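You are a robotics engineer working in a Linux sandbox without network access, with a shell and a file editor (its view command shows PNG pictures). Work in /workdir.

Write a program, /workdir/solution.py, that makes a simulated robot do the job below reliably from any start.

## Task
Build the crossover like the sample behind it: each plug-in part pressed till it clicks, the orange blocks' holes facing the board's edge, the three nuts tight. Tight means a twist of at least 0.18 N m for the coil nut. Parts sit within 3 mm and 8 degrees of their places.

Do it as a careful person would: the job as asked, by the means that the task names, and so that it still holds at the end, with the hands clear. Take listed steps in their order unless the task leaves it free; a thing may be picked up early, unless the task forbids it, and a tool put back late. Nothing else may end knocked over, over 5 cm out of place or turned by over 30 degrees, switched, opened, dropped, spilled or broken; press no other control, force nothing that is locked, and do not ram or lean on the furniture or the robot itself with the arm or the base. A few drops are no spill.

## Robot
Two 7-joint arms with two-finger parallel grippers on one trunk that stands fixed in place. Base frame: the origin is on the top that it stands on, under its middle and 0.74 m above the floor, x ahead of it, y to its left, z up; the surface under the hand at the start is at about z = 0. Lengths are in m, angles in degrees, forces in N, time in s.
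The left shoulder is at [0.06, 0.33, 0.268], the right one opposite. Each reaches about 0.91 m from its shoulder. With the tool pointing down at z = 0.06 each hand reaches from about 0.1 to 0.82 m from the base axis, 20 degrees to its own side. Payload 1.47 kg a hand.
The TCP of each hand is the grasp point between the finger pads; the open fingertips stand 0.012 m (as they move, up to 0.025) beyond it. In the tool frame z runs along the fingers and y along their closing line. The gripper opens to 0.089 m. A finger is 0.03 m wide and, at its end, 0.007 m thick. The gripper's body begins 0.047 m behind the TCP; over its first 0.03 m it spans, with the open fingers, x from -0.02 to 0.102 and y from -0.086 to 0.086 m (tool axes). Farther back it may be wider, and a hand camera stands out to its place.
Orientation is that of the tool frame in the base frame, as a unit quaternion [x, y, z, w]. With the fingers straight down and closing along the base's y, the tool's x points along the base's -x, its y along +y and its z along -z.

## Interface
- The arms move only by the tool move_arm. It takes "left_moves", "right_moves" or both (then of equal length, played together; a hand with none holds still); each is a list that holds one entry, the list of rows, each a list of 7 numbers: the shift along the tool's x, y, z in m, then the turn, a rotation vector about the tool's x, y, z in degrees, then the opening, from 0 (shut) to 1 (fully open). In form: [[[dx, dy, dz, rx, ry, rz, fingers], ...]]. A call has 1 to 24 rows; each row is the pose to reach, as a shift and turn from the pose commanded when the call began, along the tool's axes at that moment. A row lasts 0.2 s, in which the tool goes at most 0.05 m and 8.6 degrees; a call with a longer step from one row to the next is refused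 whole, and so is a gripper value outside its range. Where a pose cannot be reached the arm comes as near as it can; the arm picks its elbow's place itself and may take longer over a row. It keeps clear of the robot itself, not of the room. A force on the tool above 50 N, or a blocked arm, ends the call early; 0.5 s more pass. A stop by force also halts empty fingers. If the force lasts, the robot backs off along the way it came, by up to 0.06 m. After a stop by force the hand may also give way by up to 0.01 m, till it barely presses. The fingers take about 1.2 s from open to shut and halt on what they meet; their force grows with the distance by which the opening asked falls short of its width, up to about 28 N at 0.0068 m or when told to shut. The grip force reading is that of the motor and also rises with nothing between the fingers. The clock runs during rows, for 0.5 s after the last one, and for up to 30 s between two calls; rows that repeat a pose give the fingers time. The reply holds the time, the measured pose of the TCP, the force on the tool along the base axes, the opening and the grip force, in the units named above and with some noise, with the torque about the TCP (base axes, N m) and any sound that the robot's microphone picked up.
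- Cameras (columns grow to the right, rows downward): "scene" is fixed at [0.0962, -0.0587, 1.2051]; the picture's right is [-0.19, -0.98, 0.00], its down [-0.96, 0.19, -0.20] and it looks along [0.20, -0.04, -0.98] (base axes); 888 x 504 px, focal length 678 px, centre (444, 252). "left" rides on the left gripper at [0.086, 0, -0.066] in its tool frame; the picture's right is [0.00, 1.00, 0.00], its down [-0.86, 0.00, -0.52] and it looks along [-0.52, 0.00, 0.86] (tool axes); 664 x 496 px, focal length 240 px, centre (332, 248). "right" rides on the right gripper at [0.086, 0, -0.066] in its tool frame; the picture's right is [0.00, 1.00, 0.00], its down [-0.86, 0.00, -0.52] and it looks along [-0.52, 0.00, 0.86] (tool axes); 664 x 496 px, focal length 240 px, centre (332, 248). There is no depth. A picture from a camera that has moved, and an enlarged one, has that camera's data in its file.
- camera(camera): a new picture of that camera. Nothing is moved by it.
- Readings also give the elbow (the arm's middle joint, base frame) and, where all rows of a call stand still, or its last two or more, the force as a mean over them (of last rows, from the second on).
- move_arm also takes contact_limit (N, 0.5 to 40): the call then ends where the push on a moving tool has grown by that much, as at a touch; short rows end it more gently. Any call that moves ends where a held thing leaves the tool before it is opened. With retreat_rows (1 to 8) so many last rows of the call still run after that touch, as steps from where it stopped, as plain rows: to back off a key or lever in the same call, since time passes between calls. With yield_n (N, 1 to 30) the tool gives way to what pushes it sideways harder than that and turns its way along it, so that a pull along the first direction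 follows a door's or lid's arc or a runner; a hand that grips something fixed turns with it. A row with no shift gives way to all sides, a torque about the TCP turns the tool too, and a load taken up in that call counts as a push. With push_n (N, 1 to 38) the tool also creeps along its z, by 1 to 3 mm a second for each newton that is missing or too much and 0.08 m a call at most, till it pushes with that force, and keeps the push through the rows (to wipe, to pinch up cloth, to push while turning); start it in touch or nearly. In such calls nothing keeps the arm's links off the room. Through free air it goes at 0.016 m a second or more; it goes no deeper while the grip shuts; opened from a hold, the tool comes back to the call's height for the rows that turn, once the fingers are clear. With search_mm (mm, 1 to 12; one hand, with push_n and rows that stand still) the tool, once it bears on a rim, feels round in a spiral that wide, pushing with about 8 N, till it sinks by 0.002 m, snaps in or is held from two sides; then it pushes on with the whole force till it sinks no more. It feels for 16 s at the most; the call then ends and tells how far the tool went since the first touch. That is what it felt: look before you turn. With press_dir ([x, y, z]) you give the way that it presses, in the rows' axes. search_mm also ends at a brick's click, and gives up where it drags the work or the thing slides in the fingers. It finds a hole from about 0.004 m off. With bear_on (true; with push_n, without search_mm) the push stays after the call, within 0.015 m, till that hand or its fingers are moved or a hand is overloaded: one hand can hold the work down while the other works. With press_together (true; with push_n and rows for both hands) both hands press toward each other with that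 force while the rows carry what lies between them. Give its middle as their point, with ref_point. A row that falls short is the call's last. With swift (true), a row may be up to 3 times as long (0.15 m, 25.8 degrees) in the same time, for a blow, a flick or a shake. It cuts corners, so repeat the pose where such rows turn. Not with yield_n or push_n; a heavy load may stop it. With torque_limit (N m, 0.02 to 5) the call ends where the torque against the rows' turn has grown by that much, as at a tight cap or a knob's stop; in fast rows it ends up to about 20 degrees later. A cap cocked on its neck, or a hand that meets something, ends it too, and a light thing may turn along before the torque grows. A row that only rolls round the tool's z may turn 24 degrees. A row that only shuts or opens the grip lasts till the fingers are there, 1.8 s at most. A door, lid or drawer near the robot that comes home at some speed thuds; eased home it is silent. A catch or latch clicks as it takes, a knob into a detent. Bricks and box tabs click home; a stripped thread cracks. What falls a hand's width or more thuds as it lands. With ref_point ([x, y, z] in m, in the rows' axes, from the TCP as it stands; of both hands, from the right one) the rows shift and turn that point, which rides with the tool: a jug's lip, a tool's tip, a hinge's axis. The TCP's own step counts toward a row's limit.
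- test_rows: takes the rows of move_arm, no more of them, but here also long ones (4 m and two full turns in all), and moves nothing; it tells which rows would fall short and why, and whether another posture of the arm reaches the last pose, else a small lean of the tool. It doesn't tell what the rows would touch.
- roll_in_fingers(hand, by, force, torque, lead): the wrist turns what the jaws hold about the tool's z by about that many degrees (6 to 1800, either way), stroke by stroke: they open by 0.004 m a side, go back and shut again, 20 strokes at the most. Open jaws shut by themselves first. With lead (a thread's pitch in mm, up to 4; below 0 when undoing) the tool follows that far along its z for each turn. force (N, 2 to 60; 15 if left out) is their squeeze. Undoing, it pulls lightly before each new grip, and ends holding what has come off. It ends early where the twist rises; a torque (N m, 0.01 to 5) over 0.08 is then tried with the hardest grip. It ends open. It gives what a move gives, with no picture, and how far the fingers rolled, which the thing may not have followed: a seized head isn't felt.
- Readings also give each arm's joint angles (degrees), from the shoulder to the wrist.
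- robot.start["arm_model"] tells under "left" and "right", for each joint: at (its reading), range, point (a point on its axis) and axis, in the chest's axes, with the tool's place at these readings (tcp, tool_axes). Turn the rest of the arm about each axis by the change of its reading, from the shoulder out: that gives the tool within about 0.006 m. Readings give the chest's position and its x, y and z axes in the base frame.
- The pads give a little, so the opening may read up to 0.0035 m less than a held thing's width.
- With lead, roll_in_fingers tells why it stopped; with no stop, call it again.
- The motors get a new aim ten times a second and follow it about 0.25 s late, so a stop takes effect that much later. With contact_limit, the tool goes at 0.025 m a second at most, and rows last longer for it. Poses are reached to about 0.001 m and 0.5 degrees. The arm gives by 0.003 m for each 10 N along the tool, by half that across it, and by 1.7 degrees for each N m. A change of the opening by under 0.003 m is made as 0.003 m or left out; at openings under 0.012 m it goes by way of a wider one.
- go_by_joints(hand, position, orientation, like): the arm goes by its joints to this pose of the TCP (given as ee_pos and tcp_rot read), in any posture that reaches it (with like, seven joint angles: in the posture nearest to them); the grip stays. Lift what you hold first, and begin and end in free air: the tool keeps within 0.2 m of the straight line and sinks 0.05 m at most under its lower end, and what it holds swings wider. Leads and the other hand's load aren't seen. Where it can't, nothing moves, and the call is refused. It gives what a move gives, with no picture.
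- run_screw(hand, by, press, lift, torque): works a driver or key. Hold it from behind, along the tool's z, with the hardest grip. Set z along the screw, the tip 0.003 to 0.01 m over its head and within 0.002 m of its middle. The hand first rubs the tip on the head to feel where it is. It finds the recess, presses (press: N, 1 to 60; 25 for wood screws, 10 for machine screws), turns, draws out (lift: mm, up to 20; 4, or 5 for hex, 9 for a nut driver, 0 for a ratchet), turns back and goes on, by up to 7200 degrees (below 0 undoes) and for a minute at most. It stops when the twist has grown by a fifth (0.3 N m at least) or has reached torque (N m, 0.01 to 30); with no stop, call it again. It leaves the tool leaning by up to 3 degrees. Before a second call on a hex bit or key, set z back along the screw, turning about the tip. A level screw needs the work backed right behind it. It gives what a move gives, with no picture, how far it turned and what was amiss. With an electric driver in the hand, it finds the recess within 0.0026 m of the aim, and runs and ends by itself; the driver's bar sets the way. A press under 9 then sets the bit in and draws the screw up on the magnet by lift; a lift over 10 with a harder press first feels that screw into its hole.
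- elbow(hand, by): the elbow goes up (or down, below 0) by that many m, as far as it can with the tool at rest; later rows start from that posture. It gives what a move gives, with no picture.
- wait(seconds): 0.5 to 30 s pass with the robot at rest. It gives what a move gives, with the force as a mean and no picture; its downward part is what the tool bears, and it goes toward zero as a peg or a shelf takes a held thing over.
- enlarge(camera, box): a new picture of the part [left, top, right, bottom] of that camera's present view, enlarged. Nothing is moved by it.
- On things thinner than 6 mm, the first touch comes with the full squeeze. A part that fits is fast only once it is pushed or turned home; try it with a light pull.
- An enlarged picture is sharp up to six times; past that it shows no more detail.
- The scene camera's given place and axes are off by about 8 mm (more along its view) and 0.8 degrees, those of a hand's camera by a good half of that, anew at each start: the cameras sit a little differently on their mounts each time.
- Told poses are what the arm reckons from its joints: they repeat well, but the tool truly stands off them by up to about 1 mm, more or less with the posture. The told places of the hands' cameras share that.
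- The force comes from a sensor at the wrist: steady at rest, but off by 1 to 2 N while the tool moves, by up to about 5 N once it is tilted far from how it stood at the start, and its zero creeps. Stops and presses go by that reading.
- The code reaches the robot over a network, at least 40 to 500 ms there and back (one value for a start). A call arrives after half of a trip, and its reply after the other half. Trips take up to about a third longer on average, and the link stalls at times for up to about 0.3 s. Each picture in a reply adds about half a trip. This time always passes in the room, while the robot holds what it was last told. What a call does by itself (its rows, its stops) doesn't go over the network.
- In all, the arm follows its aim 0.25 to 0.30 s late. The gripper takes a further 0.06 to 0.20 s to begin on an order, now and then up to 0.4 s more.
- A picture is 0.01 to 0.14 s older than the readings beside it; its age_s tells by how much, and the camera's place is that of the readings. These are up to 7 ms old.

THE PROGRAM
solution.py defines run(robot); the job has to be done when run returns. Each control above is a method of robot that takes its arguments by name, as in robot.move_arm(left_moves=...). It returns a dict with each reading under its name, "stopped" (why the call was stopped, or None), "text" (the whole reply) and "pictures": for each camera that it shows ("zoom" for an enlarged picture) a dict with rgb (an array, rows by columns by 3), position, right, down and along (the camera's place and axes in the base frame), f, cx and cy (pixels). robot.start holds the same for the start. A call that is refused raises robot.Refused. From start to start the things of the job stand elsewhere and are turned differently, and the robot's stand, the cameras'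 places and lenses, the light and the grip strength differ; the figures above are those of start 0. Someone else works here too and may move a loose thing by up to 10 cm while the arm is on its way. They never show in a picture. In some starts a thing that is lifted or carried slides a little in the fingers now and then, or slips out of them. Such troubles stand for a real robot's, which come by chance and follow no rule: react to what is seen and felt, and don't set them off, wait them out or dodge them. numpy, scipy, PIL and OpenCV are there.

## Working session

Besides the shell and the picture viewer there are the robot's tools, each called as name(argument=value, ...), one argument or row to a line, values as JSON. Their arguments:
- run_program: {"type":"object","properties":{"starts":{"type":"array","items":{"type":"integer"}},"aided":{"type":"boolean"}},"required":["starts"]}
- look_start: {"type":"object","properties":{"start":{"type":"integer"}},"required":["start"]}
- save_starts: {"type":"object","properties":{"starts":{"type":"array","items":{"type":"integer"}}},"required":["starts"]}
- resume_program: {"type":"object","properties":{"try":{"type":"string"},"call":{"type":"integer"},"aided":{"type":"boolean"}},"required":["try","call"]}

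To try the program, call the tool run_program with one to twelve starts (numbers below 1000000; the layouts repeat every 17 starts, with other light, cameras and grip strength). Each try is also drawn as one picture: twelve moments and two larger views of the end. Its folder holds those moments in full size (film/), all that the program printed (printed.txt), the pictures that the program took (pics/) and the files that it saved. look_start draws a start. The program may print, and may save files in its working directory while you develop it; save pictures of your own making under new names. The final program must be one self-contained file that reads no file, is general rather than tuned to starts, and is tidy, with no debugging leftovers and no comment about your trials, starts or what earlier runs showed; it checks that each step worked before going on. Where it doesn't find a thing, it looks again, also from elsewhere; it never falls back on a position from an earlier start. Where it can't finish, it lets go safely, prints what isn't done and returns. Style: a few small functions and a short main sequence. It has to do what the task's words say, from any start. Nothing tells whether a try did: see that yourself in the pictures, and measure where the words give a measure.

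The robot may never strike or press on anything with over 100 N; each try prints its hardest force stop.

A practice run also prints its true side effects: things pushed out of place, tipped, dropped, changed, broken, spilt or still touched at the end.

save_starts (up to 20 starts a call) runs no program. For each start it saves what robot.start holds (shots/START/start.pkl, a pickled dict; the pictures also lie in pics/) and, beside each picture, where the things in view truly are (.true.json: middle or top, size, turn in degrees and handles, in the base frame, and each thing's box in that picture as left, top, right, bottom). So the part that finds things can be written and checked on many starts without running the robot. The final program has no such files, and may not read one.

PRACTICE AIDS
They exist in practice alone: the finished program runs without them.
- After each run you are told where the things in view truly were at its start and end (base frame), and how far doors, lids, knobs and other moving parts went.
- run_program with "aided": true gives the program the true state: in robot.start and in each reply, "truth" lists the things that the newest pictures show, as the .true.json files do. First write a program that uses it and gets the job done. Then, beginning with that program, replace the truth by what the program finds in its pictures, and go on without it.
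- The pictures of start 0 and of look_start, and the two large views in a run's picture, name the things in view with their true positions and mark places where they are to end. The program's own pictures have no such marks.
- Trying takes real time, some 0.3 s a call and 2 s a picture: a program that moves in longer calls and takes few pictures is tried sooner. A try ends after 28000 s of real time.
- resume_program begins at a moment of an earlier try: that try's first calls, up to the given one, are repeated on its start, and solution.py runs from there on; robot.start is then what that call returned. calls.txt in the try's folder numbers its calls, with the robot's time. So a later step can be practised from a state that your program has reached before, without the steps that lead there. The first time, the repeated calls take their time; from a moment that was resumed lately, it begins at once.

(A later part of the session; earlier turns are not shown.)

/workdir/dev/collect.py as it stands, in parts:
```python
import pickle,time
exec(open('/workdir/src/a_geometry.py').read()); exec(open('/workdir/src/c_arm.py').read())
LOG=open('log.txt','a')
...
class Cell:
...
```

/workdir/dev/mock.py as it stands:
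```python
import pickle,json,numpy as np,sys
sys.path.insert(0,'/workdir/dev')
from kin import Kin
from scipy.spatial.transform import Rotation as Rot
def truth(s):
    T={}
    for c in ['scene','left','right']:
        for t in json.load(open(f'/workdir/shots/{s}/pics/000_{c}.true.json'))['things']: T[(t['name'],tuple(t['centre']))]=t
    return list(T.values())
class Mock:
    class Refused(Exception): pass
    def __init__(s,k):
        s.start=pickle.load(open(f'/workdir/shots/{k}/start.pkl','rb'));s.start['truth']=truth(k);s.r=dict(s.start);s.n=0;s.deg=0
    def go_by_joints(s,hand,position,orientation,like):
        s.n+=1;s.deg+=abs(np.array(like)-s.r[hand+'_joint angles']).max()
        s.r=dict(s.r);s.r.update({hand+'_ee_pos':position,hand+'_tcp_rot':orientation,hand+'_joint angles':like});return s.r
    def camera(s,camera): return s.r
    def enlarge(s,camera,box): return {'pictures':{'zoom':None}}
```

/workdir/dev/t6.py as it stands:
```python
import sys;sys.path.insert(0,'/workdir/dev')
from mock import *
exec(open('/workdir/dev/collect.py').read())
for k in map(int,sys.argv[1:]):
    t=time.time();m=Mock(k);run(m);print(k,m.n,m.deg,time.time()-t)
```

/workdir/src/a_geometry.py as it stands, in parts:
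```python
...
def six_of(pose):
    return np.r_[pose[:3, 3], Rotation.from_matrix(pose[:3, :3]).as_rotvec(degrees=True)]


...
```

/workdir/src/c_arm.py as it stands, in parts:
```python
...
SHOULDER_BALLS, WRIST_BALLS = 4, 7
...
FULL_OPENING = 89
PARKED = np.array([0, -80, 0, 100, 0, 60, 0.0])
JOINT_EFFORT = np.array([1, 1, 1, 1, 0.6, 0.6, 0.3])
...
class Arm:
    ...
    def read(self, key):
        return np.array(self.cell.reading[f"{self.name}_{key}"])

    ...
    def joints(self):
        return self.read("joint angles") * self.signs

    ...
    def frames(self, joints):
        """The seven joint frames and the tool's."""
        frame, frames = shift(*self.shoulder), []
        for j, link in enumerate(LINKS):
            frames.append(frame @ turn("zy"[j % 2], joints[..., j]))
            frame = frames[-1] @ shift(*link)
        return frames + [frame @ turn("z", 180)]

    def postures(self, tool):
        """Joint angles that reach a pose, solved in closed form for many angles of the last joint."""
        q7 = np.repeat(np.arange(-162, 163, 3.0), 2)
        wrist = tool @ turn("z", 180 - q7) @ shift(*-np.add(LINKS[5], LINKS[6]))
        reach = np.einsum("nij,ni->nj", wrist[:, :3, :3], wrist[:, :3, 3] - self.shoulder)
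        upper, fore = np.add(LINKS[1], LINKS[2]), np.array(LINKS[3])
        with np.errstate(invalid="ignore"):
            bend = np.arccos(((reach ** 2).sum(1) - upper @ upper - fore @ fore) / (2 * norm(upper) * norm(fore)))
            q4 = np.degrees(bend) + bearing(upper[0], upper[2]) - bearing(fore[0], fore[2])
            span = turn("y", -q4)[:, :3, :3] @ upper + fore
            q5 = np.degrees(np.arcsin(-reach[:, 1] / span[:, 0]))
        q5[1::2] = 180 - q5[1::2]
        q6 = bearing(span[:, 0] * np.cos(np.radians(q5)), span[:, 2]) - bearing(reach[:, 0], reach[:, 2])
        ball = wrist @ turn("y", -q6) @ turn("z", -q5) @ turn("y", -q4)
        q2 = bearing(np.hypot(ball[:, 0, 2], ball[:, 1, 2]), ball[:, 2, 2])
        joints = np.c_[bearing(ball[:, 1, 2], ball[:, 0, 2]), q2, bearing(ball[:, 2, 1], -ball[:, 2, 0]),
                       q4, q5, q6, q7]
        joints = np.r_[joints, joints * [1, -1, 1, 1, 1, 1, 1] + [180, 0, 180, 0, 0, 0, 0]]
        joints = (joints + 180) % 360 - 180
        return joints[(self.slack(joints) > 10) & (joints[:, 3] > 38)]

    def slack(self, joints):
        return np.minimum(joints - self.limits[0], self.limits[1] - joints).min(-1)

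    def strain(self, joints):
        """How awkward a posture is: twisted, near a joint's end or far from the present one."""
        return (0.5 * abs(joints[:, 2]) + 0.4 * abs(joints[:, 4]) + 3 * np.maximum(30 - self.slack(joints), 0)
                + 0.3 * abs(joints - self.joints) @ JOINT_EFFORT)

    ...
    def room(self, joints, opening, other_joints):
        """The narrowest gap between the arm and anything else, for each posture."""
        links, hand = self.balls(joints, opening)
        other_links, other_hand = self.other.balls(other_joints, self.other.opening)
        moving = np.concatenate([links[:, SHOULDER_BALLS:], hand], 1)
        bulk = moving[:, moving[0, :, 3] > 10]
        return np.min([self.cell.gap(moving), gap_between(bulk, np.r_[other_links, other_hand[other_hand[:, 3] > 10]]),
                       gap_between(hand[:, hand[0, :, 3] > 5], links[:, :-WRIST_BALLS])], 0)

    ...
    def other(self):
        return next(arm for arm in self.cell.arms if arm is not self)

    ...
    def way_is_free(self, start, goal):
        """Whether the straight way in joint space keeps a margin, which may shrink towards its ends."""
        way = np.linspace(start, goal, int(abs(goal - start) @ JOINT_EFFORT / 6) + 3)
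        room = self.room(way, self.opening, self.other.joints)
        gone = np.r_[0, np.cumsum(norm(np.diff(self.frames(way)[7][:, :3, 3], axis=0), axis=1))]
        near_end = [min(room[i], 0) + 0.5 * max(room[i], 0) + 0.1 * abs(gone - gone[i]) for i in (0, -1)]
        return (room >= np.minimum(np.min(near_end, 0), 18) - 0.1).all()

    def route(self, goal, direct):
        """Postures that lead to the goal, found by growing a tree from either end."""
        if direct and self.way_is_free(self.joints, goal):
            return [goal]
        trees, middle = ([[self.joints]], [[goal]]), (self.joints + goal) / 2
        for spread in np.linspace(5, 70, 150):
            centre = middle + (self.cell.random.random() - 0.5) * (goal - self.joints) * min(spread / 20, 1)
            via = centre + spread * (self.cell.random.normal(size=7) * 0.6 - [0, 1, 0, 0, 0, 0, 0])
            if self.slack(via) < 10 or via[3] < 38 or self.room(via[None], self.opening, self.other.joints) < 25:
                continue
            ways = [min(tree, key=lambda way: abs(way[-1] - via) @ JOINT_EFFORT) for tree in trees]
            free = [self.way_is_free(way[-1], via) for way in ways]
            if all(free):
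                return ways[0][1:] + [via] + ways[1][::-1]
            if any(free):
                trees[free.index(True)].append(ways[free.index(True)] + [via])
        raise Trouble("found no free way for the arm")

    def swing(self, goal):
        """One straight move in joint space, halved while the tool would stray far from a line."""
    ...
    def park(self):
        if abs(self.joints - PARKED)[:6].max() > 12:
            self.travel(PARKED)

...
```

```bash
cd /workdir; ls -la --time-style=full-iso runs/015*/ | head -30; head -20 runs/015_start17/log.txt; grep -v go_by runs/015*/log.txt
```

```text
runs/015_start17/:
total 49056
drwxr-xr-x  4 agent agent     4096 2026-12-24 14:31:42.574570000 +0000 .
drwxr-xr-x 18 agent agent     4096 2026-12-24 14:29:37.562575614 +0000 ..
-rw-r--r--  1 agent agent     2246 1970-01-01 00:00:00.000000000 +0000 calls.txt
drwxr-xr-x  2 agent agent     4096 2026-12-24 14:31:42.562570000 +0000 film
-rw-r--r--  1 agent agent  1277375 1970-01-01 00:00:00.000000000 +0000 film.png
-rw-r--r--  1 agent agent     5920 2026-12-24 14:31:32.984027218 +0000 log.txt
-rw-r--r--  1 agent agent 48921550 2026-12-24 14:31:34.442570365 +0000 out.pkl
drwxr-xr-x  2 agent agent     4096 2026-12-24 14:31:34.394754560 +0000 pics
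-rw-r--r--  1 agent agent        0 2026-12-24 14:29:36.984182235 +0000 printed.txt
-rw-r--r--  1 agent agent       45 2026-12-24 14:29:36.612648572 +0000 solution.py

runs/015_start28/:
total 43300
drwxr-xr-x  4 agent agent     4096 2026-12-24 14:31:16.426571174 +0000 .
drwxr-xr-x 18 agent agent     4096 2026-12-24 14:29:37.562575614 +0000 ..
-rw-r--r--  1 agent agent     1880 1970-01-01 00:00:00.000000000 +0000 calls.txt
drwxr-xr-x  2 agent agent     4096 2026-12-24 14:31:16.410571175 +0000 film
-rw-r--r--  1 agent agent  1325589 1970-01-01 00:00:00.000000000 +0000 film.png
-rw-r--r--  1 agent agent     5091 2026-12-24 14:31:09.058571505 +0000 log.txt
-rw-r--r--  1 agent agent 42979185 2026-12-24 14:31:09.138571501 +0000 out.pkl
drwxr-xr-x  2 agent agent     4096 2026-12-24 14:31:09.044201564 +0000 pics
-rw-r--r--  1 agent agent        0 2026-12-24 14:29:37.903111944 +0000 printed.txt
-rw-r--r--  1 agent agent       45 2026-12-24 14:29:37.566942667 +0000 solution.py
go_by_joints 2.5 1.3 [ 37. -61. -23. 116. -14.  71. -69.] [-2.  1.  0.  0.  2. -0. -1.] None
go_by_joints 5.6 1.5 [  0. -80.   0. 100.   0.  60.   0.] [ 47.   9.  21.  -4. -55.  21.  33.] None
go_by_joints 7.1 1.0 [  38.  -16.   -2.  116.   14.  100. -144.] [ 2. -0. -2.  0. -0. -0.  1.] None
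go_by_joints 9.6 1.4 [  0. -80.   0. 100.   0.  60.   0.] [ 0.  0.  0. -0.  0.  0. -0.] None
go_by_joints 11.4 0.9 [  56.   13.    9.  114.    6.   60. -138.] [-3.  0.  3. -0. -1.  0.  1.] None
go_by_joints 14.5 1.7 [ 55.   7.  10. 126.   9.  41. -51.] [ 3.  0. -3. -0.  1.  0. -0.] None
go_by_joints 18.1 1.7 [ 64.   7.   5. 125. -12.  42.  57.] [ 3. -0. -3. -0.  0. -0. -0.] None
go_by_joints 21.2 1.8 [ 63.  13.   6. 113.  -9.  61. 144.] [-0. -0.  1.  0. -0. -0.  0.] None
go_by_joints 24.7 1.7 [ 17. -20.   3. 133.  -5.  71.  35.] [ 0. -0. -0.  0. -0.  0.  0.] None
go_by_joints 27.9 1.8 [-30. -54.  -1. 153.  -1.  81. -75.] [-0. -0. -0.  0.  0.  0. -0.] None
go_by_joints 30.7 1.5 [ -12.  -27.   -0.  137.   -0.   69. -147.] [ 2. -0. -2. -0. -1. -0.  1.] None
go_by_joints 33.8 1.7 [ 24.  -6.  -3.  93.   1.  66. -69.] [-1.  0.  1. -0. -0.  0.  0.] None
go_by_joints 35.1 0.6 [ 21.  -0.  -3.  97.  -1.  75. -71.] [-0. -0.  1.  0. -0. -0.  0.] None
go_by_joints 37.6 1.3 [48. 29. -3. 65.  1. 72. -0.] [-2.  0.  2. -0. -1.  0.  1.] None
go_by_joints 41.7 1.6 [ 35. -57.  20. 147.   6.  99. 135.] [-0. -0.  0. -0.  0.  0. -0.] None
go_by_joints 48.8 2.9 [  33.   -6.  -10.  145.   -2.   41. -156.] [ 2.  0. -2. -0. -0.  0.  0.] None
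go_by_joints 51.3 0.9 [  21.  -15.   -9.  153.   -3.   42. -120.] [-0. -0.  0. -0. -0.  0.  0.] None
go_by_joints 55.4 1.5 [ 39. -25.   1. 162.   1.  44.  -6.] [-1. -0.  1.  0.  0. -0. -0.] None
go_by_joints 59.8 1.6 [ 42.  -3.  -3. 141.  -0.  42. 129.] [-5.  0.  5. -0.  1. -0. -0.] None
go_by_joints 63.4 1.3 [ 52. -29.  -8. 150.  84.   7. 144.] [-2.  0.  2. -0.  1.  1. -1.] None
runs/015_start17/log.txt:trouble the arm refused every way
runs/015_start17/log.txt:trouble the arm refused every way
runs/015_start28/log.txt:no view [557.  52.   9.]
runs/015_start28/log.txt:no view [514. -71.  11.]
runs/015_start28/log.txt:no view [ 494. -710.    6.]
runs/015_start28/log.txt:no view [ 519. -516.    9.]
runs/015_start28/log.txt:no view [ 564. -631.   13.]
```

```bash
cd /workdir && awk '{print}' runs/015_start17/log.txt | sed -n '20,70p' | cut -c14-130; awk '{ s=$0; sub(/.*\] \[/,"",s); gsub(/[^0-9 ]/," ",s); n=split(s,a," "); m=0; for(i=1;i<=n;i++) if(a[i]>m) m=a[i]; if(m>5) print }' runs/015_start28/log.txt; tail -30 runs/015_start17/calls.txt | head -8; df -h /workdir | tail -1
```

```text
63.4 1.3 [ 52. -29.  -8. 150.  84.   7. 144.] [-2.  0.  2. -0.  1.  1. -1.] None
65.9 1.1 [ 75. -31. -24. 163. 163. -47. 156.] [-4.  1.  3.  0.  2.  1. -3.] None
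69.3 1.2 [ 67. -30. -12. 164.  82.  -0.  86.] [-2.  0.  2. -0.  1.  1. -1.] None
72.0 1.1 [ 64. -30.  -2. 164.  -1.  46.  18.] [-1.  0.  2.  0.  1.  0. -1.] None
75.5 1.1 [ 24. -44.  11. 130.  -1.   4.  20.] [ 0.  0. -0. -0.  0. -0. -0.] None
78.2 1.0 [-14. -59.  22.  95.  -2. -38.  23.] [ 0.  0.  1. -0.  1.  0. -2.] None
81.3 1.5 [  4. -91.  10. 103.   8.  30.  15.] [ 0.  0.  0.  0. -0. -0.  0.] None
82.9 0.6 [ -0. -80.  -0. 100.  -0.  60.  -0.] [ 0. -0.  0.  0. -0. -0. -0.] None
85.8 1.1 [ 47. -56.   1. 151.  -0.  60.   3.] [-0.  0.  0. -0. -0.  0.  0.] None
90.8 1.8 [  44.  -26.    0.  155.    8.   58. -141.] [ 1. -0. -1.  0. -0. -0.  0.] None
97.7 2.7 [ 49. -26.   2. 155.  -7.  59. 144.] [-3. -0.  3.  0.  2. -0. -1.] None
100.4 1.0 [ 49. -33.   3. 162. -11.  48.  78.] [-2. -0.  2.  0.  1. -0. -1.] None
104.8 1.7 [ 43. -34.   0. 163.  13.  47. -75.] [ 0.  0. -0. -0. -0.  0.  0.] None
108.2 1.5 [ -60.  -52.   -4.  149.   11.   87. -108.] [ 4. -0. -2.  0. -2. -1.  2.] None
114.8 2.9 [-14.  -3.  -5. 111.  -5.  87. 162.] [-3. -0.  3.  0.  0. -0.  0.] None
117.6 1.3 [ -5.  -9.  11.  99.  -8.  86. 137.] [ 1. -0. -1.  0.  0. -0. -0.] None
118.9 0.6 [  7.   4.  22.  94. -15.  90. 120.] [ 0.  0. -0. -0.  0.  0. -0.] None
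122.3 1.5 [ 48. -54.  12. 148.   1.  98. 144.] [-4. -1.  2. -0.  1.  0. -3.] None
125.0 1.2 [ 27. -53.   1. 153.  38.  59.  75.] [ 0.  0. -0. -0. -0. -0.  0.] None
127.3 1.0 [ 10. -52. -13. 158.  74.  20.   9.] [-0.  0.  0. -0.  0.  0. -0.] None
129.6 1.1 [ -7. -50. -27. 163. 110. -19. -57.] [ 1. -0. -1.  0. -2. -1.  2.] None
131.9 1.5 [ -24.  -49.  -41.  168.  145.  -58. -123.] [ 2. -1. -0.  0. -1. -1.  2.] None
135.1 1.3 [ -30.  -29.  -22.  157.   72.   -9. -125.] [ 0.  0.  0. -1.  3. -0. -2.] None
137.7 1.2 [ -37.   -7.   -2.  146.   -0.   41. -129.] [ 1. -0. -1.  0. -0. -0. -0.] None
141.9 1.6 [ -9. -34.   2. 168.   1.  47.  -9.] [-0. -0.  0.  0.  0. -0.  0.] None
143.9 0.8 [ -1. -41.   3. 171.   2.  50.   0.] [-0. -0.  0.  0. -0. -0.  0.] None
146.6 0.9 [ -0. -72.  31. 170.  25.  70. -23.] [-0. -0.  0.  0.  0. -0. -0.] None
148.2 0.7 [ -6. -82.  41. 165.  40.  79. -24.] [ 1.  1.  0. -0. -1. -1.  1.] None
149.6 0.5 [ -3. -81.  50. 169.  44.  83. -31.] [ 3.  3. -2.  0. -2. -2.  2.] None
rm refused every way
152.1 1.0 [  5. -57.  11. 168. 101.  16. -80.] [-1.  0.  0. -0. -1.  1.  1.] None
154.1 0.8 [   8.  -52.   -8.  167.  131.  -16. -109.] [ 2. -1. -1.  1. -5. -1.  6.] None
155.6 0.6 [  10.  -47.  -12.  164.  144.  -29. -123.] [ 3. -1. -1.  1. -4. -1.  5.] None
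157.1 0.5 [  17.  -44.  -22.  164.  151.  -39. -130.] [ 3. -1. -1.  1. -3. -1.  4.] None
rm refused every way
161.0 1.6 [ 11. -37. -22. 157.  72.  -8.  -0.] [ 0. -0. -1.  1. -4. -0.  4.] None
162.8 0.8 [  3. -29. -18. 144.  62.   2.  31.] [-0.  0.  0. -0.  1. -0. -1.] None
164.8 1.1 [-15. -29. -34. 140.  45.  21.  83.] [-1.  0.  1. -0.  1.  0. -1.] None
166.4 0.7 [-13. -53. -41. 164.  45.  25.  96.] [-1.  1.  1. -0.  3.  1. -2.] None
168.6 1.1 [-11.  -6. -15. 144.  -2.  41. 156.] [-1.  0.  1. -0. -0.  0.  0.] None
170.8 0.7 [-12. -17. -19. 154.  -3.  30. 137.] [-0. -0.  1. -0. -0. -0.  0.] None
173.0 1.0 [ -5. -20.  -2. 158.  -1.  42.  84.] [-0.  0.  0. -0.  0.  0. -0.] None
175.5 0.8 [-34. -13.  -3. 151.  -1.  42.  54.] [-0.  0.  0. -0.  0.  0. -0.] None
178.8 1.2 [ 42. -55.  37. 171.  34.  62.   3.] [ 0.  0.  0. -0. -0. -0.  0.] None
go_by_joints 5.3 3.4 [-34. -48.  -2. 110.  -0.  68.  55.] [  70.   25.  -28.  -44.  141. -156. -156.] None
go_by_joints 8.5 2.0 [ 18. -51. -15.  83.  70. -14. -50.] [-26.   6.  -5.  -2.  32.  19.  -8.] None
no view [557.  52.   9.]
go_by_joints 51.6 1.3 [  53.   11.   -8.  129.  -18.   31. -120.] [-6. -0.  6. -0. -2.  0.  1.] None
no view [514. -71.  11.]
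go_by_joints 58.2 0.9 [  75.   -5.  -10.  142.   -1.   43. -114.] [-6. -0.  7.  0.  0. -0. -0.] None
go_by_joints 65.5 1.5 [ 23. -55.   2. 127.   5.  53.  -9.] [  75.   20.  -22.  -34.  124. -130. -136.] None
go_by_joints 97.1 0.5 [ -43.  -46.   29.  146. -109.   -9.   85.] [ 2.  0. -2.  2.  6.  1. -8.] None
no view [ 494. -710.    6.]
no view [ 519. -516.    9.]
no view [ 564. -631.   13.]
78 141.9 s go_by_joints
79 142.2 s camera
80 142.6 s enlarge
81 143.9 s go_by_joints
82 144.2 s camera
83 144.6 s enlarge
84 146.6 s go_by_joints
85 148.2 s go_by_joints
/dev/vda        252G  1.7G   80G   3% /
```

```bash
cd /tmp/w && cat > /workdir/dev/t7.py <<'E'
import sys;sys.path.insert(0,'/workdir/dev')
from mock import *
exec(open('/workdir/dev/collect.py').read())
np.set_printoptions(precision=0,suppress=True,linewidth=200)
for run_ in ('015_start17','015_start28'):
    st=pickle.load(open(f'/workdir/runs/{run_}/out.pkl','rb'))['start'];print(st['left_joint angles'],st['right_joint angles'])
c=Cell(Mock(11))
def show(a,s,g):
    way=np.linspace(np.array(s)*a.signs,np.array(g)*a.signs,9);P=a.frames(way)[7][:,:3,3]
    print(P.T,norm(P-np.linspace(P[0],P[-1],9),axis=1))
show(c.arms[1],[35,-60,-23,116,-12,71,-70],[0,-80,0,100,0,60,0])
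show(c.arms[1],st['right_joint angles'],[-34,-48,-2,110,0,68,55])
E
python3 /workdir/dev/t7.py; sed -n '1,4p;22,30p' /workdir/runs/015_start28/log.txt
```

```text
[39.7, -13.0, -1.5, 119.8, -0.3, 73.2, -141.7] [74.3, -42.0, -45.4, 132.0, -28.8, 81.3, -138.2]
[45.9, 7.8, 5.8, 90.9, -0.8, 81.3, -128.4] [-67.4, -15.3, -3.7, 119.8, -1.0, 75.4, 109.3]
[[ 368.  342.  311.  275.  234.  191.  146.  100.   55.]
 [-374. -387. -397. -402. -402. -395. -381. -359. -330.]
 [ 587.  628.  667.  704.  739.  770.  797.  819.  837.]] [ 0. 25. 44. 56. 61. 58. 47. 28.  0.]
[[ 187.  217.  246.  271.  292.  307.  317.  321.  317.]
 [-710. -704. -692. -674. -651. -623. -592. -559. -524.]
 [ 307.  346.  387.  429.  470.  512.  553.  593.  632.]] [ 0. 22. 39. 49. 52. 49. 40. 23.  0.]
go_by_joints 5.3 3.4 [-34. -48.  -2. 110.  -0.  68.  55.] [  70.   25.  -28.  -44.  141. -156. -156.] None
go_by_joints 8.5 2.0 [ 18. -51. -15.  83.  70. -14. -50.] [-26.   6.  -5.  -2.  32.  19.  -8.] None
go_by_joints 11.4 1.7 [  0. -80.   0. 100.   0.  60.   0.] [ 0. -0.  0.  0. -0. -0.  0.] None
go_by_joints 12.8 1.0 [  38.  -16.   -2.  116.   14.  100. -144.] [-0. -0.  0.  0. -0. -0. -0.] None
go_by_joints 51.6 1.3 [  53.   11.   -8.  129.  -18.   31. -120.] [-6. -0.  6. -0. -2.  0.  1.] None
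go_by_joints 54.0 0.9 [  53.   11.    4.  114.  -11.   43. -120.] [-2. -0.  2.  0. -1. -0.  1.] None
go_by_joints 56.0 0.8 [  53.   26.    0.  102.   -0.   52. -126.] [-1. -0.  1.  0. -1. -0.  0.] None
no view [514. -71.  11.]
go_by_joints 58.2 0.9 [  75.   -5.  -10.  142.   -1.   43. -114.] [-6. -0.  7.  0.  0. -0. -0.] None
go_by_joints 61.3 1.1 [ 67. -24.  -2. 160.  -1.  45. -24.] [-2. -0.  2.  0.  1. -0. -1.] None
go_by_joints 65.5 1.5 [ 23. -55.   2. 127.   5.  53.  -9.] [  75.   20.  -22.  -34.  124. -130. -136.] None
go_by_joints 67.1 0.9 [  68.  -48.  -14.   93.  100.  -43. -108.] [ 0. -0. -0. -0. -0. -0.  0.] None
go_by_joints 68.8 0.7 [ 39. -61.  -8.  93.  70.  -8. -70.] [-0.  0. -0.  0. -2.  0.  2.] None
```

```bash
cd /workdir && cat > dev/exp1.py <<'E'
exec(open('/workdir/dev/collect.py').read())
def run(robot):
    c=Cell(robot);out=[];rng=np.random.default_rng(int(abs(robot.start['pictures']['scene']['position'][0])*1e5))
    arm=c.arms[0]
    try: arm.other.park()
    except Trouble: pass
    t0=time.time()
    while time.time()-t0<200:
        g=np.array([rng.uniform(-70,30),rng.uniform(-70,20),rng.normal()*15,rng.uniform(70,160),rng.normal()*20,rng.uniform(20,110),rng.uniform(-150,150)])
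        s=arm.joints
        if rng.random()<0.5: g=s+(g-s)*0.5
        if arm.room(g[None],89,arm.other.joints)<40 or not arm.way_is_free(s,g): continue
        path=arm.frames(np.linspace(s,g,15))[7][:,:3,3]
        if norm(path-np.linspace(path[0],path[-1],15),axis=1).max()>150 or path[:,2].min()<min(path[0,2],path[-1,2])-35: continue
        t=c.reading['clock']
        try:
            arm.swing(g);out.append((s,g,arm.joints,c.reading['clock']-t,c.reading['text']))
        except (robot.Refused,Trouble) as e: out.append((s,g,None,0,str(e)))
    pickle.dump(out,open('exp.pkl','wb'))
E
echo "exec(open('/workdir/dev/exp1.py').read())" > solution.py
```

```text
(no output)
```

run_program(
  starts=[0,17,34],
  aided=true,
)

```text
start 0: the program ran to its end; ended at 416 s after 185 calls; force stops 0; side effects: none; picture: runs/016_start0/film.png
truly, at the start (base frame, m): crossover board middle [0.253, -0.121, 0.026], turned -89.0 degrees; large coil middle [0.107, -0.129, 0.016], turned -177.0 degrees; medium coil middle [0.178, 0.098, 0.014], turned 33.0 degrees; small coil middle [0.165, 0.265, 0.011], turned 178.0 degrees; coil nut middle [0.372, 0.061, 0.009], turned -75.0 degrees; coil nut middle [0.272, 0.158, 0.009], turned -109.0 degrees; coil nut middle [0.401, 0.27, 0.009], turned -167.0 degrees; round capacitor middle [0.339, -0.521, 0.013], turned 37.0 degrees; film capacitor middle [0.371, -0.349, 0.009], turned 159.0 degrees; film capacitor middle [0.423, -0.497, 0.007], turned -168.0 degrees; power resistor middle [0.153, -0.379, 0.006], turned -31.0 degrees; power resistor middle [0.429, 0.182, 0.006], turned -16.0 degrees; terminal block middle [0.107, -0.243, 0.011], turned -88.0 degrees; terminal block middle [0.278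, -0.323, 0.011], turned -101.0 degrees; terminal block middle [0.295, -0.366, 0.008], turned -167.0 degrees; level link middle [0.349, -0.585, 0.007], turned -33.0 degrees
truly, at the end (base frame, m): crossover board middle [0.253, -0.121, 0.026], turned -89.0 degrees; large coil middle [0.107, -0.129, 0.016], turned -177.0 degrees; medium coil middle [0.178, 0.098, 0.014], turned 33.0 degrees; small coil middle [0.165, 0.265, 0.011], turned 178.0 degrees; coil nut middle [0.372, 0.061, 0.009], turned -75.0 degrees; coil nut middle [0.272, 0.158, 0.009], turned -109.0 degrees; coil nut middle [0.401, 0.27, 0.009], turned -167.0 degrees; round capacitor middle [0.339, -0.521, 0.013], turned 37.0 degrees; film capacitor middle [0.371, -0.349, 0.009], turned 159.0 degrees; film capacitor middle [0.423, -0.497, 0.007], turned -168.0 degrees; power resistor middle [0.153, -0.379, 0.006], turned -31.0 degrees; power resistor middle [0.429, 0.182, 0.006], turned -16.0 degrees; terminal block middle [0.107, -0.243, 0.011], turned -88.0 degrees; terminal block middle [0.278, -0.323, 0.011], turned -101.0 degrees; terminal block middle [0.295, -0.366, 0.008], turned -167.0 degrees; level link middle [0.349, -0.585, 0.007], turned -33.0 degrees

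start 17: the program ran to its end; ended at 423 s after 169 calls; force stops 0; side effects: none; picture: runs/016_start17/film.png
truly, at the start (base frame, m): crossover board middle [0.253, -0.121, 0.026], turned -89.0 degrees; large coil middle [0.107, -0.129, 0.016], turned -177.0 degrees; medium coil middle [0.178, 0.098, 0.014], turned 33.0 degrees; small coil middle [0.165, 0.265, 0.011], turned 178.0 degrees; coil nut middle [0.372, 0.061, 0.009], turned -75.0 degrees; coil nut middle [0.272, 0.158, 0.009], turned -109.0 degrees; coil nut middle [0.401, 0.27, 0.009], turned -167.0 degrees; round capacitor middle [0.339, -0.521, 0.013], turned 37.0 degrees; film capacitor middle [0.371, -0.349, 0.009], turned 159.0 degrees; film capacitor middle [0.423, -0.497, 0.007], turned -168.0 degrees; power resistor middle [0.153, -0.379, 0.006], turned -31.0 degrees; power resistor middle [0.429, 0.182, 0.006], turned -16.0 degrees; terminal block middle [0.107, -0.243, 0.011], turned -88.0 degrees; terminal block middle [0.278, -0.323, 0.011], turned -101.0 degrees; terminal block middle [0.295, -0.366, 0.008], turned -167.0 degrees; level link middle [0.349, -0.585, 0.007], turned -33.0 degrees
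truly, at the end (base frame, m): crossover board middle [0.253, -0.121, 0.026], turned -89.0 degrees; large coil middle [0.107, -0.129, 0.016], turned -177.0 degrees; medium coil middle [0.178, 0.098, 0.014], turned 33.0 degrees; small coil middle [0.165, 0.265, 0.011], turned 178.0 degrees; coil nut middle [0.372, 0.061, 0.009], turned -75.0 degrees; coil nut middle [0.272, 0.158, 0.009], turned -109.0 degrees; coil nut middle [0.401, 0.27, 0.009], turned -167.0 degrees; round capacitor middle [0.339, -0.521, 0.013], turned 37.0 degrees; film capacitor middle [0.371, -0.349, 0.009], turned 159.0 degrees; film capacitor middle [0.423, -0.497, 0.007], turned -168.0 degrees; power resistor middle [0.153, -0.379, 0.006], turned -31.0 degrees; power resistor middle [0.429, 0.182, 0.006], turned -16.0 degrees; terminal block middle [0.107, -0.243, 0.011], turned -88.0 degrees; terminal block middle [0.278, -0.323, 0.011], turned -101.0 degrees; terminal block middle [0.295, -0.366, 0.008], turned -167.0 degrees; level link middle [0.349, -0.585, 0.007], turned -33.0 degrees

start 34: the program ran to its end; ended at 416 s after 177 calls; force stops 0; side effects: none; picture: runs/016_start34/film.png
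truly, at the start (base frame, m): crossover board middle [0.254, -0.121, 0.026], turned -89.0 degrees; large coil middle [0.107, -0.129, 0.016], turned -177.0 degrees; medium coil middle [0.178, 0.098, 0.014], turned 33.0 degrees; small coil middle [0.165, 0.265, 0.011], turned 178.0 degrees; coil nut middle [0.372, 0.061, 0.009], turned -75.0 degrees; coil nut middle [0.272, 0.158, 0.009], turned -109.0 degrees; coil nut middle [0.401, 0.271, 0.009], turned -167.0 degrees; round capacitor middle [0.339, -0.521, 0.013], turned 37.0 degrees; film capacitor middle [0.371, -0.349, 0.009], turned 159.0 degrees; film capacitor middle [0.423, -0.497, 0.007], turned -168.0 degrees; power resistor middle [0.153, -0.379, 0.006], turned -31.0 degrees; power resistor middle [0.429, 0.182, 0.006], turned -16.0 degrees; terminal block middle [0.107, -0.243, 0.011], turned -88.0 degrees; terminal block middle [0.278, -0.323, 0.011], turned -101.0 degrees; terminal block middle [0.295, -0.366, 0.008], turned -167.0 degrees; level link middle [0.349, -0.585, 0.007], turned -33.0 degrees
truly, at the end (base frame, m): crossover board middle [0.254, -0.121, 0.026], turned -89.0 degrees; large coil middle [0.107, -0.129, 0.016], turned -177.0 degrees; medium coil middle [0.178, 0.098, 0.014], turned 33.0 degrees; small coil middle [0.165, 0.265, 0.011], turned 178.0 degrees; coil nut middle [0.372, 0.061, 0.009], turned -75.0 degrees; coil nut middle [0.272, 0.158, 0.009], turned -109.0 degrees; coil nut middle [0.401, 0.271, 0.009], turned -167.0 degrees; round capacitor middle [0.339, -0.521, 0.013], turned 37.0 degrees; film capacitor middle [0.371, -0.349, 0.009], turned 159.0 degrees; film capacitor middle [0.423, -0.497, 0.007], turned -168.0 degrees; power resistor middle [0.153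, -0.379, 0.006], turned -31.0 degrees; power resistor middle [0.429, 0.182, 0.006], turned -16.0 degrees; terminal block middle [0.107, -0.243, 0.011], turned -88.0 degrees; terminal block middle [0.278, -0.323, 0.011], turned -101.0 degrees; terminal block middle [0.295, -0.366, 0.008], turned -167.0 degrees; level link middle [0.349, -0.585, 0.007], turned -33.0 degrees
```

```bash
cd /tmp/w && cat > /workdir/dev/t7.py <<'E'
import sys,glob;sys.path.insert(0,'/workdir/dev')
from mock import *
exec(open('/workdir/dev/collect.py').read())
np.set_printoptions(precision=0,suppress=True,linewidth=200)
c=Cell(Mock(11));a=c.arms[0]
D=sum([pickle.load(open(f,'rb')) for f in glob.glob('/workdir/runs/016*/exp.pkl')],[])
print(len(D),sum(d[2] is None for d in D))
rows=[]
for s,g,e,t,txt in D:
    F=a.frames(np.linspace(s,g,15));P=F[7][:,:3,3];dev=norm(P-np.linspace(P[0],P[-1],15),axis=1).max()
    err=abs(e-g).max() if e is not None else -1
    rows.append((err,dev,P[-1,2]-P[0,2],norm(P[-1]-P[0]),abs(g-s).max(),norm(six_of(inv(F[7][0])@F[7][-1])[3:])))
    if err>8 or err<0: print(s,g,e,np.array(rows[-1]),txt[:80] if e is None else '')
r=np.array(rows);ok=(r[:,0]>=0)&(r[:,0]<8);print(np.percentile(r[ok],[0,10,50,90,100],axis=0))
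print(D[0][4])
E
python3 /workdir/dev/t7.py
```

```text
528 3
[ -2. -21.   2. 113.  12.  45.  34.] [  3. -52.  -7.  82.  -6.  78. 128.] [-28. -48. -10.  81.  25.  82. 109.] [ 31.  62. 320. 488.  94.  93.] 
[ -9. -12. -10. 105. -25.  74.  18.] [ 11. -69.  -9. 122.  21.  26. 117.] [  12.  -46.  -20.   81. -153.  -47.  -67.] [184. 105. 396. 490.  99. 148.] 
[  1. -16.  -3. 106.  -1.  38.  11.] [ -27.    2.   21.   85.  -17.   88. -105.] [ -18.    2.   10.   86.  -16.   88. -106.] [  10.   27. -124.  179.  116.  125.] 
[-24. -30.   1.  97.   7.  99.  -6.] [ 27. -58.  -6.  85.  44.  90. 136.] [-22. -48. -19.  82.  86. 124. 122.] [ 50. 103. 274. 467. 141. 103.] 
[-26. -32. -16. 150.   6.  60. -65.] [ 13. -57.  -7. 110. -23.  66.  79.] [ 47. -28. -13.  66. 137. -85. -91.] [170.  76. 482. 493. 145. 103.] 
[ 47. -28. -13.  66. 137. -85. -91.] [  5. -25.   2. 110.  60.   9. -44.] None [ -1. 148.  11. 269.  94.  67.] it found no way there; nothing moved
[ 47. -28. -13.  66. 137. -85. -91.] [  2.  -5. -10.  68.  65.  -3. -92.] None [ -1.  90. 239. 330.  82. 103.] it found no way there; nothing moved
[ -2. -17.  -1.  84.  -7.  58.  38.] [  10.  -48.   -3.   83.   24.   20. -145.] [  -4.  -47.   -3.   81.   48.   26. -159.] [ 24.  73. 335. 510. 183. 160.] 
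[ -53.  -20.  -10.  152.   -3.   91. -113.] [-62.   4.  17.  75. -19.  47. 113.] [-53.   4.   7.  74. -18.  47. 112.] [ 10. 119. 472. 689. 226. 163.] 
[-22. -22. -10.  85.  -2.  86. -72.] [-18. -40.   3. 109.   3.  60. -59.] [-51. -44.  16. 108.  30.  66. -78.] [ 34.  10.  15. 164.  25.  22.] 
[-33. -38.   2. 108.   2.  68. 135.] [-59.  -1.  19.  90.  17.  42. -58.] [-49.  -1.   9.  89.  17.  42. -58.] [ 10.  31. -33. 258. 193. 175.] 
[-41. -28.   4. 102.   8.  68. -67.] [ 26. -69.   1.  95.   9.  67. 147.] [-72. -46. -27.  90. 102. 130. 113.] [ 98. 127. 249. 495. 214. 175.] 
[-31. -21.   8. 116.  12.  75.  19.] [ -0. -57.   1.  79. -11.  70.  -5.] [ 68. -44.  23.  74. -85. 107.  23.] [ 74. 106. 504. 598.  37.  89.] 
[ 15. -20. -13. 116.   2.  51.  21.] [-46.   4. -12.  79.   6.  83. 100.] [-36.   5. -23.  79.   7.  83.  99.] [ 11.  67.  29. 494.  79. 135.] 
[-33. -10.  -7. 138.   6.  62.   3.] [-16. -54.  -0. 119.  26.  75.  79.] [ 56. -33. -24.  85. 159. -79. -62.] [154.  75. 415. 470.  76.  61.] 
[ 10.  -9.  -6. 117.  -8.  45. -50.] [ 14.  -1. -31.  87.   9.  24. 130.] [  1.  -0. -18.  87.   9.  24. 131.] [ 13.  35. 299. 372. 180. 152.] 
[-29. -20.   3.  97.  -2.  58. -34.] [  0. -68.  -5. 106.  11. 105. -14.] None [ -1.  51.   6. 414.  48.  35.] it found no way there; nothing moved
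[-52. -11.   5.  70.  14.  86.  43.] [-17.   2.   6.  79.   7.  91.  35.] [-33.   2.  22.  79.   6.  91.  35.] [  16.   29. -206.  327.   35.   50.] 
[ -3.  -8.  -5. 110.  -6.  32.  24.] [-32.  -2. -12.  96.  -2.  39. -37.] [-17.  -2. -27.  96.  -2.  39. -37.] [ 15.  29.  39. 371.  61.  41.] 
[ -0. -33. -13. 100.  -6.  70. -19.] [-10. -40.  -6. 119.  28.  49. 132.] [-40. -40.   9. 117.  50.  60. 119.] [ 30.  13.  -8.  76. 152. 172.] 
[-26. -28.  -8. 103.  16.  41.  41.] [-63.   2.  20. 107.   1. 107. 104.] [-54.   2.  10. 107.   1. 107. 103.] [  10.   95. -399.  432.   66.  119.] 
[  7. -37.  -9. 140.   7.  74.  77.] [ -8. -58. -21. 104.  -1. 102. -77.] [-35. -50. -18. 103.  14. 105. -95.] [ 27.  57. 284. 377. 154. 136.] 
[-43. -24. -30. 146.   7.  54. -97.] [-63.  -2.   3. 105.  29.  22.  73.] [-53.  -2.  -7. 104.  28.  22.  73.] [ 10.  35. 303. 422. 170. 168.] 
[-53.  -2.  -7. 104.  28.  22.  73.] [-10. -60. -11. 125.   1.  53.  10.] [ -81.  -29.    7.   92. -122.  -82.  148.] [137.  87. 129. 441.  63. 107.] 
[ -1. -13.  -1. 107.  -5.  72. -31.] [ 15. -66. -17. 123.   6.  26.  68.] [   9.  -40.  -30.   81. -147.  -50. -130.] [199.  67. 369. 431.  99. 135.] 
[   9.  -40.  -30.   81. -147.  -50. -130.] [ -31.  -31.  -11.  100.  -82.    6. -119.] [ -75.  -24.   17.   74. -158.  -20.  -24.] [ 95.  85.  67. 200.  65.  84.] 
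[-27. -31.  13.  88.  -8.  96. -35.] [   8.  -55.   -4.   77.   -2.   31. -141.] [  52.  -52.   11.   72.  -72.   52. -110.] [ 70. 111. 419. 517. 106. 128.] 
[-42.   6.  -6.  89.   7.  78.   5.] [-32.  -2. -15.  85.   6.  88. -40.] [-41.  -2.  -5.  84.   6.  88. -40.] [ 10.   3.  85. 100.  45.  48.] 
[[   0.    0. -612.   43.    7.    8.]
 [   0.    4. -258.  109.   24.   27.]
 [   1.   18.    5.  235.   48.   61.]
 [   3.   62.  244.  425.  110.  120.]
 [   8.  149.  610.  732.  260.  179.]]
clock: 1.9
left_ee_pos: [0.4991, 0.1163, 0.5036]
left_tcp_rot: [-0.251, 0.913, -0.193, 0.257]
left_contact_force: [-0.4, 0.2, -0.2]
left_torque: [-0.03, 0.01, -0.01]
left_grip_width: 0.0888
left_gripper_force: 0.1
left_joint angles: [22.7, -21.9, 3.5, 109.1, -2.0, 55.3, -122.3]
left_elbow: [0.003, 0.3499, 0.5591]
right_ee_pos: [0.5411, -0.342, 0.2451]
right_tcp_rot: [0.0, 1.0, 0.0, 0.001]
right_contact_force: [-0.1, 0.1, 0.0]
right_torque: [-0.01, -0.01, 0.0]
right_grip_width: 0.0888
right_gripper_force: 0.1
right_joint angles: [99.0, -31.9, -85.9, 110.4, -33.2, 74.8, -156.5]
right_elbow: [0.1351, -0.4719, 0.5189]
chest position: [0.0002, 0.0001, 0.2681]
chest axes: [[1.0, 0.0001, 0.0], [-0.0001, 1.0, 0.0], [0.0, 0.0, 1.0]]
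```

```bash
cd /tmp/w && cat > /workdir/dev/t7.py <<'E'
import sys,glob;sys.path.insert(0,'/workdir/dev')
from mock import *
exec(open('/workdir/dev/collect.py').read())
np.set_printoptions(precision=0,suppress=True,linewidth=200)
c=Cell(Mock(11));a=c.arms[0]
D=sum([pickle.load(open(f,'rb')) for f in glob.glob('/workdir/runs/016*/exp.pkl')],[])
im=np.full((700,1400,3),255,'u1')
for s,g,e,t,txt in D:
    F=a.frames(g);err=abs(e-g).max() if e is not None else 999
    col=(0,0,255) if err>20 else (0,160,255) if err>6 else (0,150,0) if err>1 else (200,0,0)
    w=F[5][:3,3]-a.shoulder;r=w[0]*np.cos(np.radians(g[0]))+w[1]*np.sin(np.radians(g[0]))
    cv2.circle(im,(int(250+r*.7),int(500-w[2]*.7)),4,col,-1)
    cv2.circle(im,(int(1100+g[1]*5),int(250-g[0]*5)),4,col,-1)
cv2.line(im,(250,0),(250,700),0);cv2.line(im,(0,500),(700,500),0);cv2.line(im,(1100,0),(1100,700),0);cv2.line(im,(700,250),(1400,250),0)
cv2.imwrite('/workdir/view/a.png',im)
E
python3 /workdir/dev/t7.py
```

```text
(no output)
```

View /workdir/view/a.png

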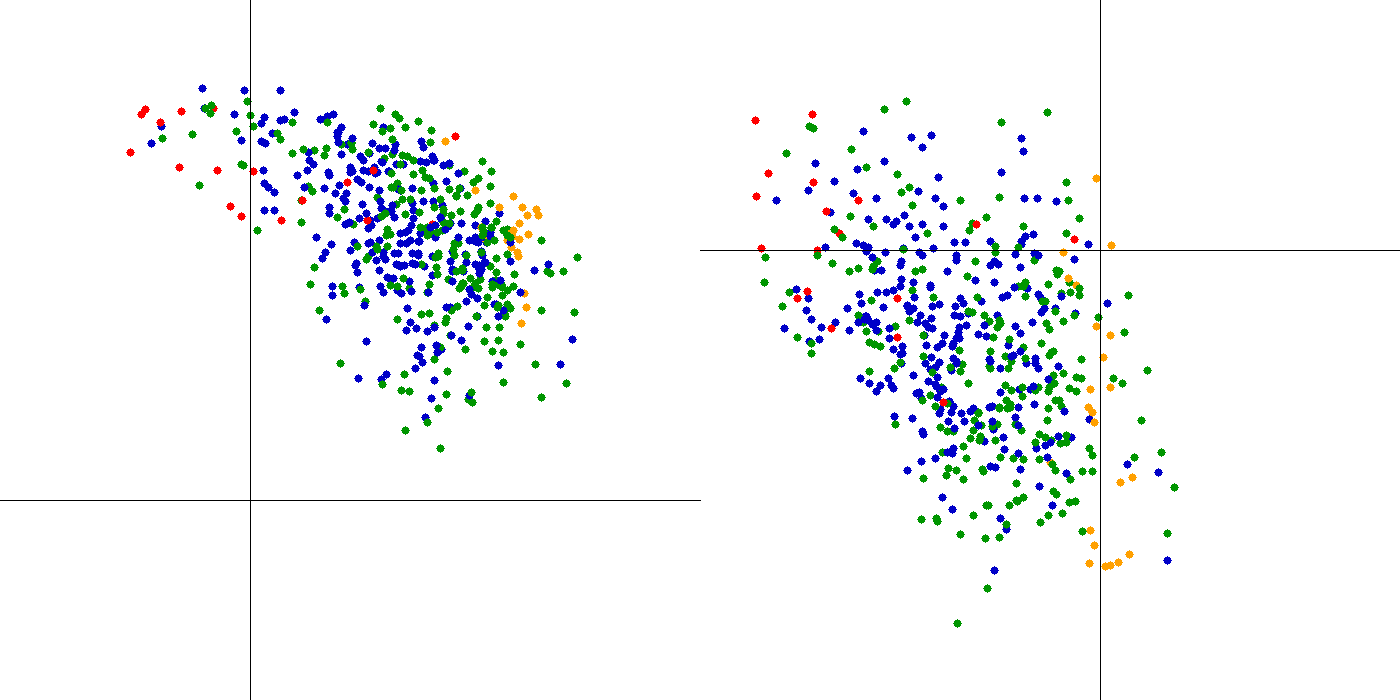

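```bash
cd /workdir && python3 - <<'E'
s=open('src/c_arm.py').read()
s=s.replace("PARKED = np.array([0, -80, 0, 100, 0, 60, 0.0])","PARKED = np.array([0, -14, 0, 74, 0, 120, 0.0])")
s=s.replace("return joints[(self.slack(joints) > 10) & (joints[:, 3] > 38)]","return joints[self.allowed(joints)]")
s=s.replace('''    def strain(self''','''    def allowed(self, joints):
        """Off the joints' ends, with the elbow bent, and the wrist not high over the shoulder."""
        shoulder, elbow = joints[..., 1], joints[..., 3]
        return (self.slack(joints) > 10) & (elbow > 38) & (elbow < 168) & ((shoulder > -35) | (elbow > 135))

    def strain(self''')
s=s.replace("if self.slack(via) < 10 or via[3] < 38 or self.room","if not self.allowed(via) or self.room")
s=s.replace("* 0.6 - [0, 1, 0, 0, 0, 0, 0])","* 0.6 - [0, 0.4, 0, 0.3, 0, 0, 0])")
s=s.replace("links[:, :-WRIST_BALLS])], 0)","links[:, :-WRIST_BALLS]) - 12], 0)")
open('src/c_arm.py','w').write(s)
E
cat > dev/sheet.py <<'E'
import pickle,sys,cv2,numpy as np
# sheet.py run what cols scale
D=pickle.load(open(f'/workdir/runs/{sys.argv[1]}/out.pkl','rb'))['shots'];what=sys.argv[2];cols=int(sys.argv[3]);sc=float(sys.argv[4])
ims=[]
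for i,d in enumerate(D):
    if ('zoom' in d)!=(what=='zoom'): continue
    a=cv2.resize(d['zoom' if what=='zoom' else 'pic']['rgb'][...,::-1],(int(664*sc),int(496*sc)),interpolation=cv2.INTER_AREA);cv2.putText(a,str(i),(3,14),0,.5,(0,255,255),1);ims.append(a)
while len(ims)%cols: ims.append(ims[0]*0)
cv2.imwrite('/workdir/view/a.png',np.vstack([np.hstack(ims[i:i+cols]) for i in range(0,len(ims),cols)]))
E
python3 dev/sheet.py 015_start28 wide 5 0.55; cd /tmp/w;  rm -f log.txt; python3 /workdir/dev/t6.py 0 5 11 13 14 2; grep -v go_by log.txt | grep -v "no view"| sort | uniq -c | sort -rn | head -20
```

```text
0 55 4397.5726079260285 2.5060617923736572
5 52 3681.0425324798093 2.1994409561157227
11 48 3128.139752405359 1.9372801780700684
13 57 3685.7141667806245 1.755439281463623
14 84 4853.333055626502 2.508746862411499
2 49 3290.926004758953 1.3095085620880127
      1 trouble found no free way for the arm
```

View /workdir/view/a.png

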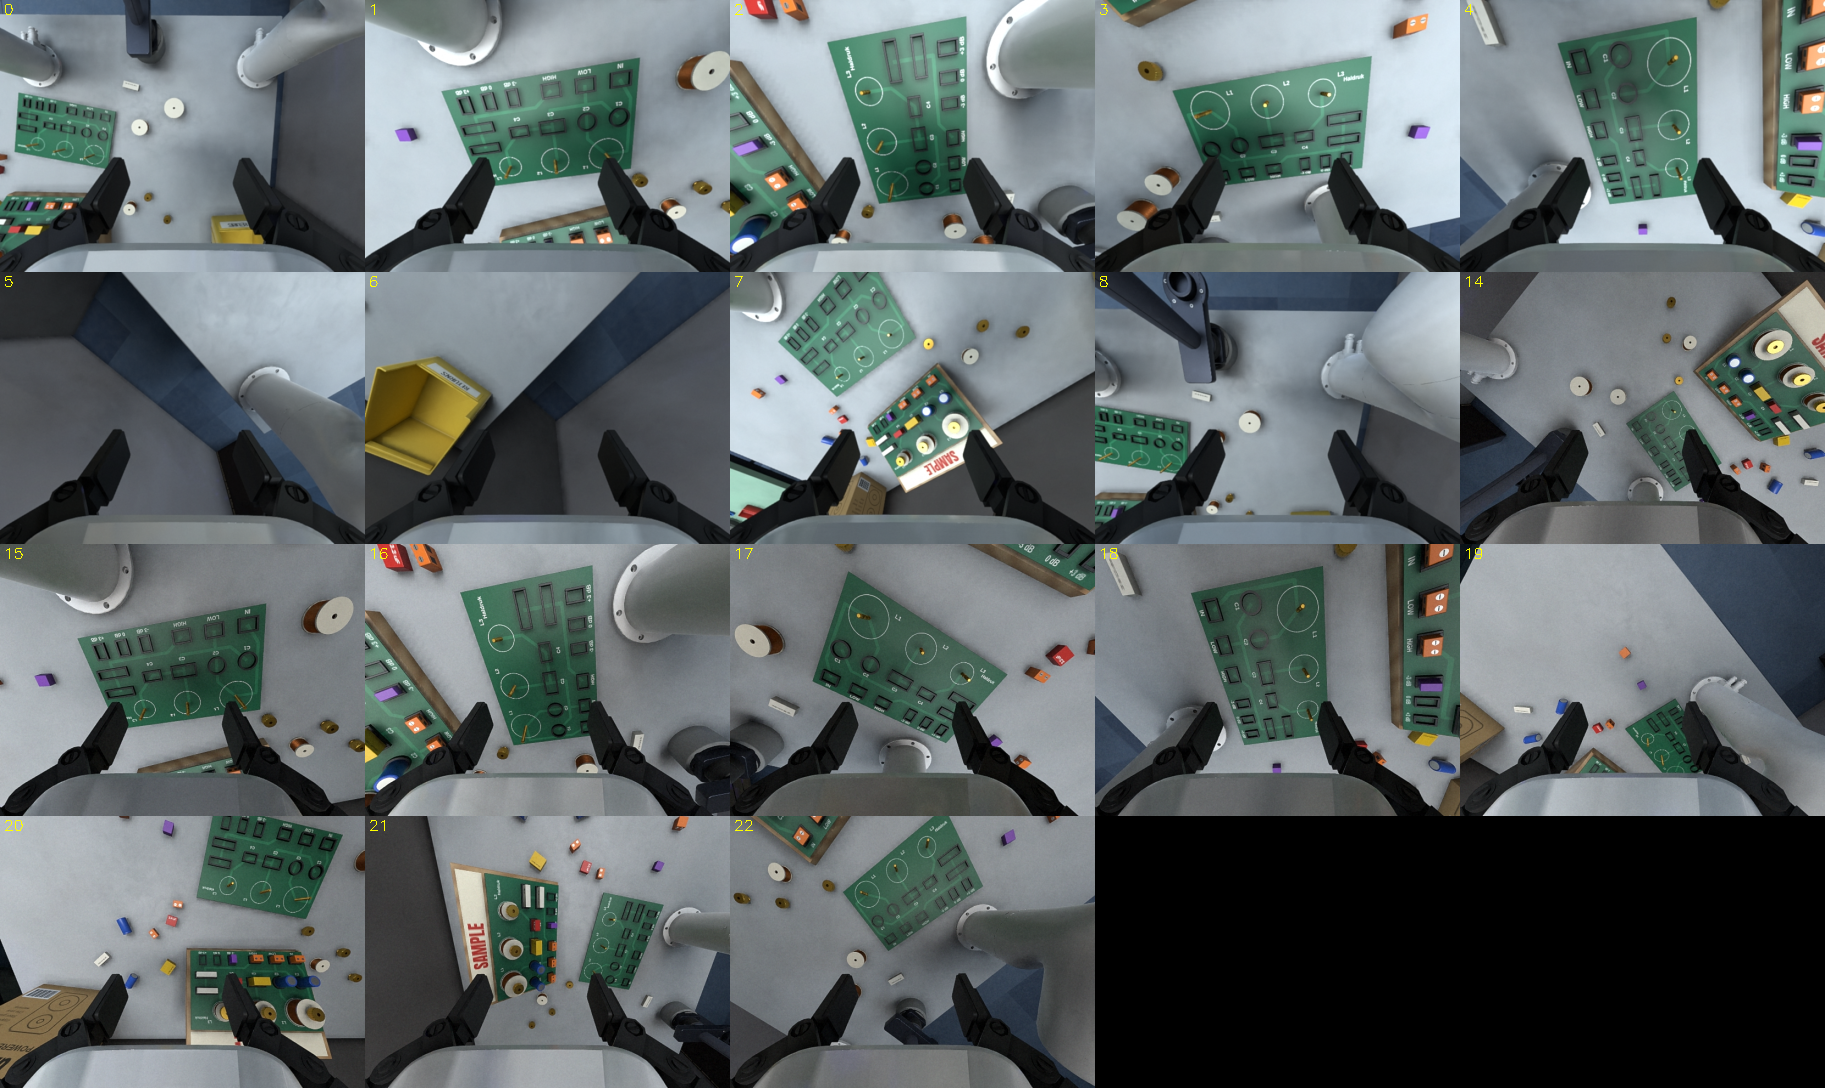

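```bash
cd /workdir && echo "exec(open('/workdir/dev/collect.py').read())" > solution.py
```

```text
(no output)
```

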